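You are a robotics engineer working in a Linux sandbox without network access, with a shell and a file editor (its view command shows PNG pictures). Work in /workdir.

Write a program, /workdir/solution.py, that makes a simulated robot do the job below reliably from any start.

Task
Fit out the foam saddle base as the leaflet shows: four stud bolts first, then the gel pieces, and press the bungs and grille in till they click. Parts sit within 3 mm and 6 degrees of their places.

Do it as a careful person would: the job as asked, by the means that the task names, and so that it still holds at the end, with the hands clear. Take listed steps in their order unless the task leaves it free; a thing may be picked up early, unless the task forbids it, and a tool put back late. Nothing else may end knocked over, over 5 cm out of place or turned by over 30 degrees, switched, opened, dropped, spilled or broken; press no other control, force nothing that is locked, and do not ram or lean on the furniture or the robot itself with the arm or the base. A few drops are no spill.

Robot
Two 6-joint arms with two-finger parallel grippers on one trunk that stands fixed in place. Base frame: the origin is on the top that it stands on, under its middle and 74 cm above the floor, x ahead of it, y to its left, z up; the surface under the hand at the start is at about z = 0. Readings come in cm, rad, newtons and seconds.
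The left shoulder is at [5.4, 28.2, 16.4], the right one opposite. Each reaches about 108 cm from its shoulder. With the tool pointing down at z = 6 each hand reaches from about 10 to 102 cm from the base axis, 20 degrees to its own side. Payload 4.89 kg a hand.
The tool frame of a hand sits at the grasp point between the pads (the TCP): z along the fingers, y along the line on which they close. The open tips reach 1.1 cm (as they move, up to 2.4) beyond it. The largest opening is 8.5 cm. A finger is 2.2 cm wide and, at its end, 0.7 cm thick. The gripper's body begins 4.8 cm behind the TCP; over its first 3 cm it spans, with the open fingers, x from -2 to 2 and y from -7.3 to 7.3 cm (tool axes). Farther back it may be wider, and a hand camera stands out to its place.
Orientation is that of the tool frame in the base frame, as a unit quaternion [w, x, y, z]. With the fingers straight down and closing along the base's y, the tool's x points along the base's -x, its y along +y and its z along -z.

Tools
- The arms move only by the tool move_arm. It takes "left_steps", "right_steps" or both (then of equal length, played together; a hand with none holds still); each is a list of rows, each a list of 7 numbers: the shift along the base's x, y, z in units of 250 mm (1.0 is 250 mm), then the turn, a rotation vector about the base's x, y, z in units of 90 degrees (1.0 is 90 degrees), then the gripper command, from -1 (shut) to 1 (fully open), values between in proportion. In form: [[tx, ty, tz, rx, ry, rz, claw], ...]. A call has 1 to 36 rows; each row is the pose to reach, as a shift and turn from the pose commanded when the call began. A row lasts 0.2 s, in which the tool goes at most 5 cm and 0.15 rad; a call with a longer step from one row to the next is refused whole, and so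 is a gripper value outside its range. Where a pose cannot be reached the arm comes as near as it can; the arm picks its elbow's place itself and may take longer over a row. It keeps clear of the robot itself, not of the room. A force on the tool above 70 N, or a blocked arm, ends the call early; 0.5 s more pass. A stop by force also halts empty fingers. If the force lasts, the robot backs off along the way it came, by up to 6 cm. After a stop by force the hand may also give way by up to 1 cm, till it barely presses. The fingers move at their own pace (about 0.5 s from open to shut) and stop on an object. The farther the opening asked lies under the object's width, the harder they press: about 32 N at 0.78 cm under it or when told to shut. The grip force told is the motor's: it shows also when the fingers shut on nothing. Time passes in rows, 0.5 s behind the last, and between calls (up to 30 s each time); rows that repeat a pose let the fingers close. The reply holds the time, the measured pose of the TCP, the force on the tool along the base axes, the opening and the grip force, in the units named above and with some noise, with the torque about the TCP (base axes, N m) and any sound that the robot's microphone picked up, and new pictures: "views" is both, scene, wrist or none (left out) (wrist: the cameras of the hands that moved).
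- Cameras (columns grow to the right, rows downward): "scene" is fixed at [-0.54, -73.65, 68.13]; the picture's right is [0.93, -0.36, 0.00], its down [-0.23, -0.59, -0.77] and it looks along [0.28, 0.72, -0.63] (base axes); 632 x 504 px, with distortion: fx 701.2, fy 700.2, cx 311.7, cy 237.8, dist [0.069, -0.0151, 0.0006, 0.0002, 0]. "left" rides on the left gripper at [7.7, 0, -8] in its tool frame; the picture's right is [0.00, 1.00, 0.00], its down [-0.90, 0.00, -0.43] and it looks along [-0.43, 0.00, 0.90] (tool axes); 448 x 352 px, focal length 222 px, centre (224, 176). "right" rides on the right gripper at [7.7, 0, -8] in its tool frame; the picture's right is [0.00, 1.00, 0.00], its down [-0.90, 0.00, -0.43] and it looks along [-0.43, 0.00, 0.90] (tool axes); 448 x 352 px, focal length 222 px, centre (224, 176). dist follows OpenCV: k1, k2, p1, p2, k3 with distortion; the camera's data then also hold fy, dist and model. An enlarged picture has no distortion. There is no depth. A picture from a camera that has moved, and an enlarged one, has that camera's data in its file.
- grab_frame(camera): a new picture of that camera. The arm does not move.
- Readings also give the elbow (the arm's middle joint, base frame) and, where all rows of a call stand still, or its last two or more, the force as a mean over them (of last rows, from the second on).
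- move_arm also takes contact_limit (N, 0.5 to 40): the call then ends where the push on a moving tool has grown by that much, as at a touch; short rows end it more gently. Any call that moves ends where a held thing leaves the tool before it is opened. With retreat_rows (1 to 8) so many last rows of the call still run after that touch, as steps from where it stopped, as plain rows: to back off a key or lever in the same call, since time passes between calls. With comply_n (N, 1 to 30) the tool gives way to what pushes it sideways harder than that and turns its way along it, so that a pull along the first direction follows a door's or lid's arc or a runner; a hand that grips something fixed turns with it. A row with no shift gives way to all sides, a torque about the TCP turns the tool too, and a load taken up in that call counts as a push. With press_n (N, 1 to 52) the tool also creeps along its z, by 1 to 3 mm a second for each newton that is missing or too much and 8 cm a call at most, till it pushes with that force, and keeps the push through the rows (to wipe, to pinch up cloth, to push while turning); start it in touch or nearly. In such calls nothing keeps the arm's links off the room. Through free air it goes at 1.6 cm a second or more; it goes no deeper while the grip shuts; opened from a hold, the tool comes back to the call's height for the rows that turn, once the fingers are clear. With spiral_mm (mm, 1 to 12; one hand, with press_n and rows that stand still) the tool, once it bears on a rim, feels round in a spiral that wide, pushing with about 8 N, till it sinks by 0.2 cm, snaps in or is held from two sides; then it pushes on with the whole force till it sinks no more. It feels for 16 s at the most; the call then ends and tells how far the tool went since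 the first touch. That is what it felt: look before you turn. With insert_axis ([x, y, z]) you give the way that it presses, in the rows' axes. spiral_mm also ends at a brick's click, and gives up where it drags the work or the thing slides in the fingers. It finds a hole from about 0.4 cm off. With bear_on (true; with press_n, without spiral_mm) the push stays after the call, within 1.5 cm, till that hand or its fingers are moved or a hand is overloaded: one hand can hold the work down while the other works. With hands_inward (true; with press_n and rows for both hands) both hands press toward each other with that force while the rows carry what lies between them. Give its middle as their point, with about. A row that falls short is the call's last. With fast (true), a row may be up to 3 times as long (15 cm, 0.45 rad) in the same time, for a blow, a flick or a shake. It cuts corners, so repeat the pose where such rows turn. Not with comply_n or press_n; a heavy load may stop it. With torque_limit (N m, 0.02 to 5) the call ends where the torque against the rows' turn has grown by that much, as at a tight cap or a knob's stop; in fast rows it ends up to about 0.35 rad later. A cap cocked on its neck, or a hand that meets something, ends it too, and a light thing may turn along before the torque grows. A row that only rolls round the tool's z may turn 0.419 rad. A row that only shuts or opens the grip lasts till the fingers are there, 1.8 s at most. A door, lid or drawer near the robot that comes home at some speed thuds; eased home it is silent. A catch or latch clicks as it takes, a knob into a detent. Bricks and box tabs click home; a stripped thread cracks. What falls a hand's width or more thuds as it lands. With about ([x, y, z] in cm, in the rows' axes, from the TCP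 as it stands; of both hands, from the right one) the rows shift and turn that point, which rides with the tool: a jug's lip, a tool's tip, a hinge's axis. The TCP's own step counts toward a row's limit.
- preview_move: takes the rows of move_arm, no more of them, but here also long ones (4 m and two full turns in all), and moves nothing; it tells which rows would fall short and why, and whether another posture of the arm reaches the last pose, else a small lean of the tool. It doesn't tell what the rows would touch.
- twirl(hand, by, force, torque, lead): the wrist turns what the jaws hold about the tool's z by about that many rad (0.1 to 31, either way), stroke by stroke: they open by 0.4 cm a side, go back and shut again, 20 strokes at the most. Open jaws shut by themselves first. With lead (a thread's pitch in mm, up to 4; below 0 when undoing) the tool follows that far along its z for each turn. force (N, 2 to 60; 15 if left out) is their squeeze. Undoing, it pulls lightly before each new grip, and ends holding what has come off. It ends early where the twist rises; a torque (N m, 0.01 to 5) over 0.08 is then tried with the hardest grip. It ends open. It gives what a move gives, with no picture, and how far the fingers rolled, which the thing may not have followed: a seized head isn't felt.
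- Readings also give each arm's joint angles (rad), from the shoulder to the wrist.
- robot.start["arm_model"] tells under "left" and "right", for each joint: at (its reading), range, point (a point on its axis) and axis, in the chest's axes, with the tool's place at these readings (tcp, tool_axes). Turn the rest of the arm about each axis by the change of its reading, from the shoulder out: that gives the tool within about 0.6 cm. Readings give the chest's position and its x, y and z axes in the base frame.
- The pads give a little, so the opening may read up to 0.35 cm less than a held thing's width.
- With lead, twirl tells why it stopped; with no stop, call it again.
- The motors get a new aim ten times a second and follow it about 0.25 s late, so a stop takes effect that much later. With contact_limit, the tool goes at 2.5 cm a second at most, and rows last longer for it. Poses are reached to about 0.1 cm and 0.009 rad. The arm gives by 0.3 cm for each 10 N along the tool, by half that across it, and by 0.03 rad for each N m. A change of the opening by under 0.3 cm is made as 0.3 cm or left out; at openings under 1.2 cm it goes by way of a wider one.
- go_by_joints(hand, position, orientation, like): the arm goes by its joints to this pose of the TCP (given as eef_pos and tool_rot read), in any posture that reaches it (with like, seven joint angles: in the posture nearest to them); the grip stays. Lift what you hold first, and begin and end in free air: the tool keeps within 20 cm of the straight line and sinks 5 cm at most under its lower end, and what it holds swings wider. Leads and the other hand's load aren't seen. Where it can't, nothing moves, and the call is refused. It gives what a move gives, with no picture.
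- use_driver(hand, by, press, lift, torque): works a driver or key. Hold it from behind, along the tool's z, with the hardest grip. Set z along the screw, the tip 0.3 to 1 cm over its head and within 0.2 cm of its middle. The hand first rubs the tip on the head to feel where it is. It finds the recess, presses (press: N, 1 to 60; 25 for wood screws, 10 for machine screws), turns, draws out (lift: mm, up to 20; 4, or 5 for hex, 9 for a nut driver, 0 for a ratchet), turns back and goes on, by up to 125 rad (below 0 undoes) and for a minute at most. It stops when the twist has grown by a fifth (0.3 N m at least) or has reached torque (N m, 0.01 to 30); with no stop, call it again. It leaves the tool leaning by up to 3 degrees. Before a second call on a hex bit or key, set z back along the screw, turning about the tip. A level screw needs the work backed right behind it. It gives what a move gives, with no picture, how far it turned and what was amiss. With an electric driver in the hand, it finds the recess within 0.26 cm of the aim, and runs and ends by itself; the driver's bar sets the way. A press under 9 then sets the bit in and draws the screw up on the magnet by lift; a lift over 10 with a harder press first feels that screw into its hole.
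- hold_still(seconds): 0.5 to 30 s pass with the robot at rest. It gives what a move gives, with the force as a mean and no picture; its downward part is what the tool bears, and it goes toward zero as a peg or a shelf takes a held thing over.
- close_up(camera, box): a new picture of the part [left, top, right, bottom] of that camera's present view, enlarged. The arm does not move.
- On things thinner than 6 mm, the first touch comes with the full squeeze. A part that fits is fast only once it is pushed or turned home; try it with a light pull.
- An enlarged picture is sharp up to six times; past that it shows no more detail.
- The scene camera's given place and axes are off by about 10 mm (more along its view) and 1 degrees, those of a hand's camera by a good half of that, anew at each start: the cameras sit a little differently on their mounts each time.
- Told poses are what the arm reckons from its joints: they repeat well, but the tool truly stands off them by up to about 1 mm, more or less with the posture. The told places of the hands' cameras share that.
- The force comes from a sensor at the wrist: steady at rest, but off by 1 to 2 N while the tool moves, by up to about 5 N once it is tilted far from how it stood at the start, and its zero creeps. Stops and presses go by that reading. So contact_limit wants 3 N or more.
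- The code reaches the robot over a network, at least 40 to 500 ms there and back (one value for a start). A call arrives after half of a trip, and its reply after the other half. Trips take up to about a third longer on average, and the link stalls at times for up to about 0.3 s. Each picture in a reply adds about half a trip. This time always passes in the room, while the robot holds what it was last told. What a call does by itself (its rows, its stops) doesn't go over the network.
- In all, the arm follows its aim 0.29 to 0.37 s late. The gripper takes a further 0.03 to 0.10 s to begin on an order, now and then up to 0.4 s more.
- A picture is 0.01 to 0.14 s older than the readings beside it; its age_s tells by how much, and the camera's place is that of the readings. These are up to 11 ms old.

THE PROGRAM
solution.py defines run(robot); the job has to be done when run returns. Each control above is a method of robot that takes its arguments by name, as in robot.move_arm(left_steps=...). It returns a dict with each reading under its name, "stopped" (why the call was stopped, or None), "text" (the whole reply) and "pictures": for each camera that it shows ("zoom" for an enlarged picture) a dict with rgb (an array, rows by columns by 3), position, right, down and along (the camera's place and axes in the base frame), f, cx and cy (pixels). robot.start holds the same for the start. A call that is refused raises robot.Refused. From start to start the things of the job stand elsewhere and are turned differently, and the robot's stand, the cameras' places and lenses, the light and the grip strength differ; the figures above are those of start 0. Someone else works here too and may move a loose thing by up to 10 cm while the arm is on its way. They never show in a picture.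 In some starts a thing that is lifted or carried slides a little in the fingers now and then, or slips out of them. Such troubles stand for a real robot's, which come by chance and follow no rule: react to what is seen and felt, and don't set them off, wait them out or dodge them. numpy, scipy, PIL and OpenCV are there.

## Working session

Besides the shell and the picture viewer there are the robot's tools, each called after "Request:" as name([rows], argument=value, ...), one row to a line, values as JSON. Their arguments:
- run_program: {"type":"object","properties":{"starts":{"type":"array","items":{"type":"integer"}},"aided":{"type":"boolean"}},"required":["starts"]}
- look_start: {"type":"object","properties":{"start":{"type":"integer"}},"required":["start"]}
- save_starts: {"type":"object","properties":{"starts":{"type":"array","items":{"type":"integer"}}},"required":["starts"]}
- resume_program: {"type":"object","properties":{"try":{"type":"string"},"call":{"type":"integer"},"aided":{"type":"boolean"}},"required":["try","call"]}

Start 0 reads:
time_s: 0.0
left_eef_pos: [54.92, 26.5, 29.31]
left_tool_rot: [0.0, 0.0, 1.0, 0.0]
left_wrist_force: [0.0, 0.0, 0.0]
left_moment: [0.0, 0.0, 0.0]
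left_width: 8.51
left_gripper_force: 0.1
left_joint angles: [0.042, 0.017, 0.0, 1.693, 1.71, 1.571, 0.042]
left_elbow: [6.71, 41.29, 58.89]
right_eef_pos: [54.37, -13.76, 30.6]
right_tool_rot: [0.0, -0.001, 1.0, 0.0]
right_wrist_force: [0.0, 0.0, 0.0]
right_moment: [0.0, 0.0, 0.0]
right_width: 8.51
right_gripper_force: 0.1
right_joint angles: [0.286, 0.126, 0.0, 1.539, 1.667, 1.571, 0.286]
right_elbow: [10.9, -39.8, 58.6]
chest position: [-0.01, 0.01, 16.4]
chest axes: [[1.0, 0.0, 0.0], [0.0, 1.0, 0.0], [0.0, 0.0, 1.0]]
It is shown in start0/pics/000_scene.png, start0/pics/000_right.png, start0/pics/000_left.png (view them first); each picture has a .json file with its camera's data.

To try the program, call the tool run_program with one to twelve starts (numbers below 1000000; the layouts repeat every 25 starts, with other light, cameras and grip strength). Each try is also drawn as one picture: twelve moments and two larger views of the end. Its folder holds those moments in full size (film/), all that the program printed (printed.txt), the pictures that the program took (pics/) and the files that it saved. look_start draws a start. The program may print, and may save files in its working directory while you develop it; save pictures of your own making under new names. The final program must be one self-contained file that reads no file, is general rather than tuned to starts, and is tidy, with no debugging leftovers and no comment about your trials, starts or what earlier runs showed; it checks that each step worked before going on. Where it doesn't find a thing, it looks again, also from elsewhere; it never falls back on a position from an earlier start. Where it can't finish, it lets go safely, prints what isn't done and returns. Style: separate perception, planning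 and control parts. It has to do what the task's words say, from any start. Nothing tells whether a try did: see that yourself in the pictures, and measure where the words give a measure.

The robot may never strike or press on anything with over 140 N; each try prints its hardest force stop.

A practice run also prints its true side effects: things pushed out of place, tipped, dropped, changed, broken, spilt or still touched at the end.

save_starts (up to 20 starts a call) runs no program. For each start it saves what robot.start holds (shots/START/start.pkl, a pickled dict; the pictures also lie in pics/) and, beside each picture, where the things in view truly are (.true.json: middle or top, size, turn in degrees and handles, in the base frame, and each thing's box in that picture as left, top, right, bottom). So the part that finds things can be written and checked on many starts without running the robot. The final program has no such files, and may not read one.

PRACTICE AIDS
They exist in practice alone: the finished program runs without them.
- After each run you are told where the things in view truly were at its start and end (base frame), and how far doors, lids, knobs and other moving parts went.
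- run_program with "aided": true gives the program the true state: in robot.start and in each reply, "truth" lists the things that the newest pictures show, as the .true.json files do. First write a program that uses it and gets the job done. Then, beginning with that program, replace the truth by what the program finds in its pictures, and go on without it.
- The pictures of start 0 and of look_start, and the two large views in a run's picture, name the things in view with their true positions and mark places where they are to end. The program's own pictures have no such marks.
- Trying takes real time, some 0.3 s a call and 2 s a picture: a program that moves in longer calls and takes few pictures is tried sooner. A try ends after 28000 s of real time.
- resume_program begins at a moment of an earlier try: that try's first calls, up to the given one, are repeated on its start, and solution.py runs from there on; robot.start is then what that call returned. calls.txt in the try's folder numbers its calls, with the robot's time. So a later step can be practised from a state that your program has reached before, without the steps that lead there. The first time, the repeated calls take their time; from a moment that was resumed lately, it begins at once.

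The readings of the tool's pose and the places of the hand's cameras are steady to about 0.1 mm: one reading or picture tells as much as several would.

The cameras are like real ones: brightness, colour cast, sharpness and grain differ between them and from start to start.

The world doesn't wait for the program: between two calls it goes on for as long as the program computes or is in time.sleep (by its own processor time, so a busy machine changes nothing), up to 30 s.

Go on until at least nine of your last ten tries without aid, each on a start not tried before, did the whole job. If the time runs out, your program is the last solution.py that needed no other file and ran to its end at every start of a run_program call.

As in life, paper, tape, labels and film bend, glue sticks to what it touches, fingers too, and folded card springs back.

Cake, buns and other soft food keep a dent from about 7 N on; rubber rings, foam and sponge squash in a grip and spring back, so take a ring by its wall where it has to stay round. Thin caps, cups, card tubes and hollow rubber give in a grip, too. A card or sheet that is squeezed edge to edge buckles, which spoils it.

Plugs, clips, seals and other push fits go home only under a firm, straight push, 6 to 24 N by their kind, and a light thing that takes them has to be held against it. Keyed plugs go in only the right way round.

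```bash
cd /workdir; ls -laR . | head -50; cat start0/pics/*.json
```

```text
.:
total 16
drwxr-xr-x  4 agent agent 4096 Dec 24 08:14 .
drwxr-xr-x 22 root  root  4096 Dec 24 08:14 ..
drwxr-xr-x  2 agent agent 4096 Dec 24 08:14 pics
drwxr-xr-x  3 agent agent 4096 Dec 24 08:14 start0

./pics:
total 8
drwxr-xr-x 2 agent agent 4096 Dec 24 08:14 .
drwxr-xr-x 4 agent agent 4096 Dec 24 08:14 ..

./start0:
total 12
drwxr-xr-x 3 agent agent 4096 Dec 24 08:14 .
drwxr-xr-x 4 agent agent 4096 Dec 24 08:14 ..
drwxr-xr-x 2 agent agent 4096 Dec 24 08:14 pics

./start0/pics:
total 916
drwxr-xr-x 2 agent agent   4096 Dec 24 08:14 .
drwxr-xr-x 3 agent agent   4096 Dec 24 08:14 ..
-rw-r--r-- 1 agent agent    192 Jan  1  1970 000_left.json
-rw-r--r-- 1 agent agent 198023 Jan  1  1970 000_left.png
-rw-r--r-- 1 agent agent    194 Jan  1  1970 000_right.json
-rw-r--r-- 1 agent agent 249752 Jan  1  1970 000_right.png
-rw-r--r-- 1 agent agent    270 Jan  1  1970 000_scene.json
-rw-r--r-- 1 agent agent 463465 Jan  1  1970 000_scene.png
{"position": [47.32, 26.48, 37.27], "right": [-0.0004, 1.0, -0.0027], "down": [0.902, 0.0016, 0.4317], "along": [0.4317, -0.0023, -0.902], "f": 222.1, "cx": 224.0, "cy": 176.0, "age_s": 0.068}{"position": [46.72, -13.73, 38.66], "right": [-0.0017, 1.0, -0.0017], "down": [0.9018, 0.0022, 0.4321], "along": [0.4322, -0.0009, -0.9018], "f": 222.1, "cx": 224.0, "cy": 176.0, "age_s": 0.09}{"position": [-0.54, -73.65, 68.13], "right": [0.933, -0.3598, 0.0], "down": [-0.2279, -0.591, -0.7739], "along": [0.2784, 0.722, -0.6334], "f": 701.2, "cx": 311.7, "cy": 237.8, "fy": 700.2, "dist": [0.069, -0.0151, 0.0006, 0.0002, 0], "model": "radial", "age_s": 0.084}
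```

View /workdir/start0/pics/000_scene.png

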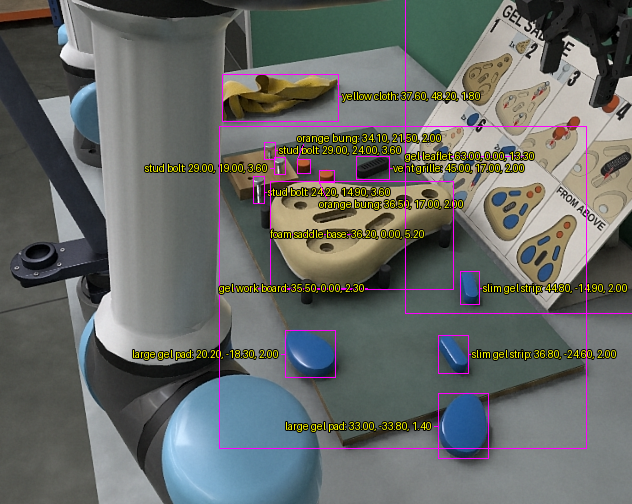

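View /workdir/start0/pics/000_right.png

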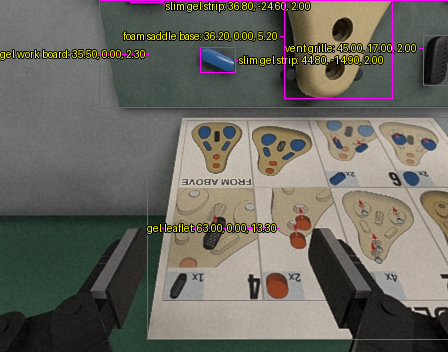

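View /workdir/start0/pics/000_left.png

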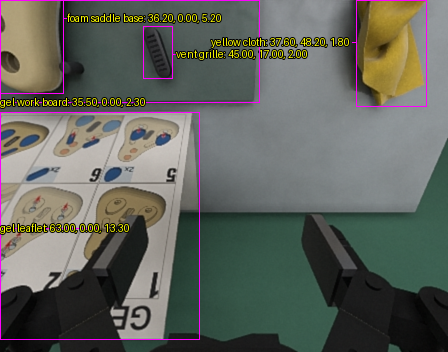

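Request:
save_starts(starts=[0,1,2,3,4,5,6,7,8,9,10,11,12,13,14,15,16,17,18,19])

```text
shots/0: start.pkl, pics/000_scene.true.json, pics/000_right.true.json, pics/000_left.true.json
shots/1: start.pkl, pics/000_scene.true.json, pics/000_right.true.json, pics/000_left.true.json
shots/2: start.pkl, pics/000_scene.true.json, pics/000_right.true.json, pics/000_left.true.json
shots/3: start.pkl, pics/000_scene.true.json, pics/000_right.true.json, pics/000_left.true.json
shots/4: start.pkl, pics/000_scene.true.json, pics/000_right.true.json, pics/000_left.true.json
shots/5: start.pkl, pics/000_scene.true.json, pics/000_right.true.json, pics/000_left.true.json
shots/6: start.pkl, pics/000_scene.true.json, pics/000_right.true.json, pics/000_left.true.json
shots/7: start.pkl, pics/000_scene.true.json, pics/000_right.true.json, pics/000_left.true.json
shots/8: start.pkl, pics/000_scene.true.json, pics/000_right.true.json, pics/000_left.true.json
shots/9: start.pkl, pics/000_scene.true.json, pics/000_right.true.json, pics/000_left.true.json
shots/10: start.pkl, pics/000_scene.true.json, pics/000_right.true.json, pics/000_left.true.json
shots/11: start.pkl, pics/000_scene.true.json, pics/000_right.true.json, pics/000_left.true.json
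shots/12: start.pkl, pics/000_scene.true.json, pics/000_right.true.json, pics/000_left.true.json
shots/13: start.pkl, pics/000_scene.true.json, pics/000_right.true.json, pics/000_left.true.json
shots/14: start.pkl, pics/000_scene.true.json, pics/000_right.true.json, pics/000_left.true.json
shots/15: start.pkl, pics/000_scene.true.json, pics/000_right.true.json, pics/000_left.true.json
shots/16: start.pkl, pics/000_scene.true.json, pics/000_right.true.json, pics/000_left.true.json
shots/17: start.pkl, pics/000_scene.true.json, pics/000_right.true.json, pics/000_left.true.json
shots/18: start.pkl, pics/000_scene.true.json, pics/000_right.true.json, pics/000_left.true.json
shots/19: start.pkl, pics/000_scene.true.json, pics/000_right.true.json, pics/000_left.true.json
```

Request:
look_start(start=1)

```text
time_s: 0.0
left_eef_pos: [57.54, 56.4, 35.9]
left_tool_rot: [0.001, 0.0, 1.0, 0.0]
left_wrist_force: [0.0, 0.0, 0.0]
left_moment: [0.0, 0.0, 0.0]
left_width: 8.53
left_gripper_force: 0.1
left_joint angles: [-0.525, 0.061, 0.0, 1.477, 1.539, 1.571, -0.525]
left_elbow: [8.6, 42.72, 58.8]
right_eef_pos: [47.47, -1.14, 34.88]
right_tool_rot: [0.0, 0.0, 1.0, 0.0]
right_wrist_force: [0.0, 0.0, 0.0]
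right_moment: [0.0, 0.0, 0.0]
right_width: 8.53
right_gripper_force: 0.0
right_joint angles: [0.546, 0.176, 0.0, 1.372, 1.548, 1.571, 0.546]
right_elbow: [12.0, -37.51, 58.2]
chest position: [-0.01, -0.0, 16.39]
chest axes: [[1.0, 0.0, 0.0], [0.0, 1.0, 0.0], [0.0, 0.0, 1.0]]
head pan, tilt: [-0.007, 1.223]
pictures: runs/002_start1/pics/000_scene.png, runs/002_start1/pics/000_right.png, runs/002_start1/pics/000_left.png
```

```bash
cd /workdir; cat shots/0/pics/000_scene.true.json; echo; cat shots/1/pics/000_scene.true.json; python3 -c "
import pickle
d=pickle.load(open('shots/0/start.pkl','rb'))
for k,v in d.items():
    if k=='pictures':
        for c,p in v.items(): print(c,{a:(b if a!='rgb' else b.shape) for a,b in p.items()})
    else: print(k,v)
"; nproc; free -g; python3 -c "import cv2,scipy,sys;print(cv2.__version__,scipy.__version__,sys.version)"; pip list 2>/dev/null
```

```text
{"time_s": 0.0, "things": [{"name": "stud bolt", "centre": [24.2, 14.9, 3.6], "size": [1.8, 1.8, 4.7], "yaw": -42.0, "tilt": 0, "foot_top_z": [1.2, 5.9], "box": [253, 176, 264, 203]}, {"name": "stud bolt", "centre": [29.0, 19.0, 3.6], "size": [1.8, 1.8, 4.7], "yaw": -90.0, "tilt": 0, "foot_top_z": [1.2, 5.9], "box": [274, 157, 285, 174]}, {"name": "stud bolt", "centre": [29.0, 24.0, 3.6], "size": [1.8, 1.8, 4.7], "yaw": -90.0, "tilt": 0, "foot_top_z": [1.2, 5.9], "box": [264, 142, 275, 159]}, {"name": "large gel pad", "centre": [20.2, -18.3, 2.0], "size": [5.0, 7.6, 1.6], "yaw": 19.0, "tilt": 0, "foot_top_z": [1.2, 2.8], "box": [285, 330, 335, 377]}, {"name": "large gel pad", "centre": [33.0, -33.8, 1.4], "size": [5.0, 7.6, 1.6], "yaw": -41.0, "tilt": 12, "foot_top_z": [-0.2, 3.1], "box": [438, 393, 488, 458]}, {"name": "slim gel strip", "centre": [44.8, -14.9, 2.0], "size": [1.9, 5.3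, 1.6], "yaw": 158.0, "tilt": 0, "foot_top_z": [1.2, 2.8], "box": [460, 271, 479, 304]}, {"name": "slim gel strip", "centre": [36.8, -24.6, 2.0], "size": [1.9, 5.3, 1.6], "yaw": 178.0, "tilt": 0, "foot_top_z": [1.2, 2.8], "box": [438, 335, 468, 373]}, {"name": "orange bung", "centre": [36.5, 17.0, 2.0], "size": [2.4, 2.4, 1.6], "yaw": -90.0, "tilt": 0, "foot_top_z": [1.2, 2.8], "box": [319, 170, 334, 182]}, {"name": "orange bung", "centre": [34.1, 21.5, 2.0], "size": [2.4, 2.4, 1.6], "yaw": -148.0, "tilt": 0, "foot_top_z": [1.2, 2.8], "box": [297, 159, 310, 173]}, {"name": "vent grille", "centre": [45.0, 17.0, 2.0], "size": [2.1, 6.5, 1.6], "yaw": -75.0, "tilt": 0, "foot_top_z": [1.2, 2.8], "box": [356, 156, 389, 179]}, {"name": "gel leaflet", "centre": [63.0, 0.0, 13.3], "size": [42.0, 19.3, 26.5], "yaw": -90.0, "tilt": 0, "foot_top_z": [0.0, 26.5], "box": [405, -5, 652, 313]}, {"name": "foam saddle base", "centre": [36.2, 0.0, 5.2], "size": [20.9, 27.1, 4.7], "yaw": -90.0, "tilt": 0, "foot_top_z": [2.8, 7.5], "box": [270, 181, 453, 289]}, {"name": "gel work board", "centre": [35.5, 0.0, 2.3], "size": [62.0, 32.0, 4.6], "yaw": -90.0, "tilt": 0, "foot_top_z": [0.0, 4.6], "box": [219, 126, 586, 448]}, {"name": "yellow cloth", "centre": [37.6, 48.2, 1.8], "corners": [[27.2, 49.8, 0.1], [26.0, 44.4, 0.1], [52.3, 50.9, 0.1], [49.4, 57.6, 0.1]], "top_z": 5.7, "own_corners": [[26.0, 44.4, 0.1], [35.1, 47.7, 0.1], [49.4, 57.6, 0.1], [38.7, 43.6, 5.5]], "lies_open": 0.21, "box": [222, 74, 338, 121]}]}
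{"time_s": 0.0, "things": [{"name": "stud bolt", "centre": [14.0, 24.0, 3.6], "size": [1.8, 1.8, 4.7], "yaw": -90.0, "tilt": 0, "foot_top_z": [1.2, 5.9], "box": [209, 250, 217, 257]}, {"name": "stud bolt", "centre": [19.0, 24.0, 3.6], "size": [1.8, 1.8, 4.7], "yaw": -90.0, "tilt": 0, "foot_top_z": [1.2, 5.9], "box": [212, 231, 219, 239]}, {"name": "large gel pad", "centre": [5.3, -14.2, 0.8], "size": [5.0, 7.6, 1.6], "yaw": -174.0, "tilt": 0, "foot_top_z": [0.0, 1.6], "box": [351, 283, 381, 304]}, {"name": "large gel pad", "centre": [5.6, -23.6, 0.8], "size": [5.0, 7.6, 1.6], "yaw": 84.0, "tilt": 0, "foot_top_z": [0.0, 1.6], "box": [393, 277, 415, 308]}, {"name": "slim gel strip", "centre": [30.8, -15.3, 2.0], "size": [1.9, 5.3, 1.6], "yaw": -141.0, "tilt": 0, "foot_top_z": [1.2, 2.8], "box": [357, 193, 375, 208]}, {"name": "slim gel strip", "centre": [28.9, -24.3, 2.0], "size": [1.9, 5.3, 1.6], "yaw": -170.0, "tilt": 0, "foot_top_z": [1.2, 2.8], "box": [389, 202, 409, 212]}, {"name": "orange bung", "centre": [26.5, 22.0, 2.0], "size": [2.4, 2.4, 1.6], "yaw": -90.0, "tilt": 0, "foot_top_z": [1.2, 2.8], "box": [224, 208, 234, 218]}, {"name": "orange bung", "centre": [29.0, 34.4, 2.0], "size": [2.4, 2.4, 1.6], "yaw": -115.0, "tilt": 0, "foot_top_z": [1.2, 2.8], "box": [178, 200, 189, 208]}, {"name": "vent grille", "centre": [35.0, 22.0, 2.0], "size": [2.1, 6.5, 1.6], "yaw": -75.0, "tilt": 0, "foot_top_z": [1.2, 2.8], "box": [226, 175, 238, 197]}, {"name": "gel leaflet", "centre": [53.0, 5.0, 13.3], "size": [42.0, 19.3, 26.5], "yaw": -90.0, "tilt": 0, "foot_top_z": [0.0, 26.5], "box": [198, 41, 381, 164]}, {"name": "foam saddle base", "centre": [26.2, 5.0, 5.2], "size": [20.9, 27.1, 4.7], "yaw": -90.0, "tilt": 0, "foot_top_z": [2.8, 7.5], "box": [249, 162, 332, 261]}, {"name":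 "gel work board", "centre": [25.5, 5.0, 2.3], "size": [62.0, 32.0, 4.6], "yaw": -90.0, "tilt": 0, "foot_top_z": [0.0, 4.6], "box": [169, 166, 412, 278]}]}stopped None
text time_s: 0.0
left_eef_pos: [54.92, 26.5, 29.31]
left_tool_rot: [0.0, 0.0, 1.0, 0.0]
left_wrist_force: [0.0, 0.0, 0.0]
left_moment: [0.0, 0.0, 0.0]
left_width: 8.51
left_gripper_force: 0.1
left_joint angles: [0.042, 0.017, 0.0, 1.693, 1.71, 1.571, 0.042]
left_elbow: [6.71, 41.29, 58.89]
right_eef_pos: [54.37, -13.76, 30.6]
right_tool_rot: [0.0, -0.001, 1.0, 0.0]
right_wrist_force: [0.0, 0.0, 0.0]
right_moment: [0.0, 0.0, 0.0]
right_width: 8.51
right_gripper_force: 0.1
right_joint angles: [0.286, 0.126, 0.0, 1.539, 1.667, 1.571, 0.286]
right_elbow: [10.9, -39.8, 58.6]
chest position: [-0.01, 0.01, 16.4]
chest axes: [[1.0, 0.0, 0.0], [0.0, 1.0, 0.0], [0.0, 0.0, 1.0]]
time_s 0.0
left_eef_pos [54.92, 26.5, 29.31]
left_tool_rot [0.0, 0.0, 1.0, 0.0]
left_wrist_force [0.0, 0.0, 0.0]
left_moment [0.0, 0.0, 0.0]
left_width 8.51
left_gripper_force 0.1
left_joint angles [0.042, 0.017, 0.0, 1.693, 1.71, 1.571, 0.042]
left_elbow [6.71, 41.29, 58.89]
right_eef_pos [54.37, -13.76, 30.6]
right_tool_rot [0.0, -0.001, 1.0, 0.0]
right_wrist_force [0.0, 0.0, 0.0]
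right_moment [0.0, 0.0, 0.0]
right_width 8.51
right_gripper_force 0.1
right_joint angles [0.286, 0.126, 0.0, 1.539, 1.667, 1.571, 0.286]
right_elbow [10.9, -39.8, 58.6]
chest position [-0.01, 0.01, 16.4]
chest axes [[1.0, 0.0, 0.0], [0.0, 1.0, 0.0], [0.0, 0.0, 1.0]]
scene {'position': array([ -0.54, -73.65,  68.13]), 'right': array([ 0.933 , -0.3598,  0.    ]), 'down': array([-0.2279, -0.591 , -0.7739]), 'along': array([ 0.2784,  0.722 , -0.6334]), 'f': 701.2, 'cx': 311.7, 'cy': 237.8, 'fy': 700.2, 'dist': array([ 0.069 , -0.0151,  0.0006,  0.0002,  0.    ]), 'model': 'radial', 'age_s': 0.084, 'rgb': (504, 632, 3)}
right {'position': array([ 46.72, -13.73,  38.66]), 'right': array([-0.0017,  1.    , -0.0017]), 'down': array([0.9018, 0.0022, 0.4321]), 'along': array([ 4.322e-01, -9.000e-04, -9.018e-01]), 'f': 222.1, 'cx': 224.0, 'cy': 176.0, 'age_s': 0.09, 'rgb': (352, 448, 3)}
left {'position': array([47.32, 26.48, 37.27]), 'right': array([-4.0e-04,  1.0e+00, -2.7e-03]), 'down': array([0.902 , 0.0016, 0.4317]), 'along': array([ 0.4317, -0.0023, -0.902 ]), 'f': 222.1, 'cx': 224.0, 'cy': 176.0, 'age_s': 0.068, 'rgb': (352, 448, 3)}
arm_model {'left': {'at': [0.04241, 0.01676, 0.0, 1.69262, 1.70955, 1.57045, 0.04259], 'range': [[-2.96706, 2.96706], [-1.65806, 1.95477], [0.0, 0.0], [0.03491, 2.86234], [-1.15192, 4.76475], [-2.96706, 2.96706], [-3.05433, 3.05433]], 'point': [[6.0, 42.0, 0.0], [5.41, 28.21, 0.0], [5.41, 28.21, 0.0], [6.68, 41.27, 42.5], [45.47, 39.62, 37.08], [44.93, 26.93, 37.08], [54.92, 26.5, 27.08]], 'axis': [[0.0, 0.0, -1.0], [0.0425, 0.9991, 0.0], [0.0, 0.0, 0.0], [0.0425, 0.9991, 0.0], [-0.0425, -0.9991, 0.0], [0.9991, -0.0425, 0.0002], [-0.0002, 0.0004, 1.0]], 'slides': [False, False, False, False, False, False, False], 'tcp': [54.92, 26.5, 12.88], 'tool_axes':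 [[-1.0, 0.0, -0.0002], [0.0, 1.0, -0.0004], [0.0002, -0.0004, -1.0]]}, 'right': {'at': [0.28711, 0.12654, 0.0, 1.54008, 1.66731, 1.57027, 0.28623], 'range': [[-2.96706, 2.96706], [-1.65806, 1.95477], [0.0, 0.0], [0.03491, 2.86234], [-1.15192, 4.76475], [-2.96706, 2.96706], [-3.05433, 3.05433]], 'point': [[6.0, -42.0, 0.0], [2.09, -28.76, 0.0], [2.09, -28.76, 0.0], [10.95, -39.81, 42.16], [48.37, -28.76, 38.41], [44.77, -16.58, 38.41], [54.37, -13.74, 28.42]], 'axis': [[0.0, 0.0, 1.0], [-0.2831, 0.9591, 0.0], [0.0, 0.0, 0.0], [-0.2831, 0.9591, 0.0], [0.2831, -0.9591, 0.0], [-0.9591, -0.2831, -0.0007], [0.0006, 0.0007, -1.0]], 'slides': [False, False, False, False, False, False, False], 'tcp': [54.38, -13.74, 14.22], 'tool_axes': [[-1.0, -0.0009, -0.0006], [-0.0009, 1.0, 0.0007], [0.0006, 0.0007, -1.0]]}}
2
               total        used        free      shared  buff/cache   available
Mem:               3           0           3           0           0           3
Swap:              0           0           0
4.12.0 1.16.1 3.13.15 (main, Aug  5 2026, 12:25:43) [GCC 15.3.0]
```

Request:
save_starts(starts=[20,21,22,23,24])

```text
shots/20: start.pkl, pics/000_scene.true.json, pics/000_right.true.json, pics/000_left.true.json
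shots/21: start.pkl, pics/000_scene.true.json, pics/000_right.true.json, pics/000_left.true.json
shots/22: start.pkl, pics/000_scene.true.json, pics/000_right.true.json, pics/000_left.true.json
shots/23: start.pkl, pics/000_scene.true.json, pics/000_right.true.json, pics/000_left.true.json
shots/24: start.pkl, pics/000_scene.true.json, pics/000_right.true.json, pics/000_left.true.json
```

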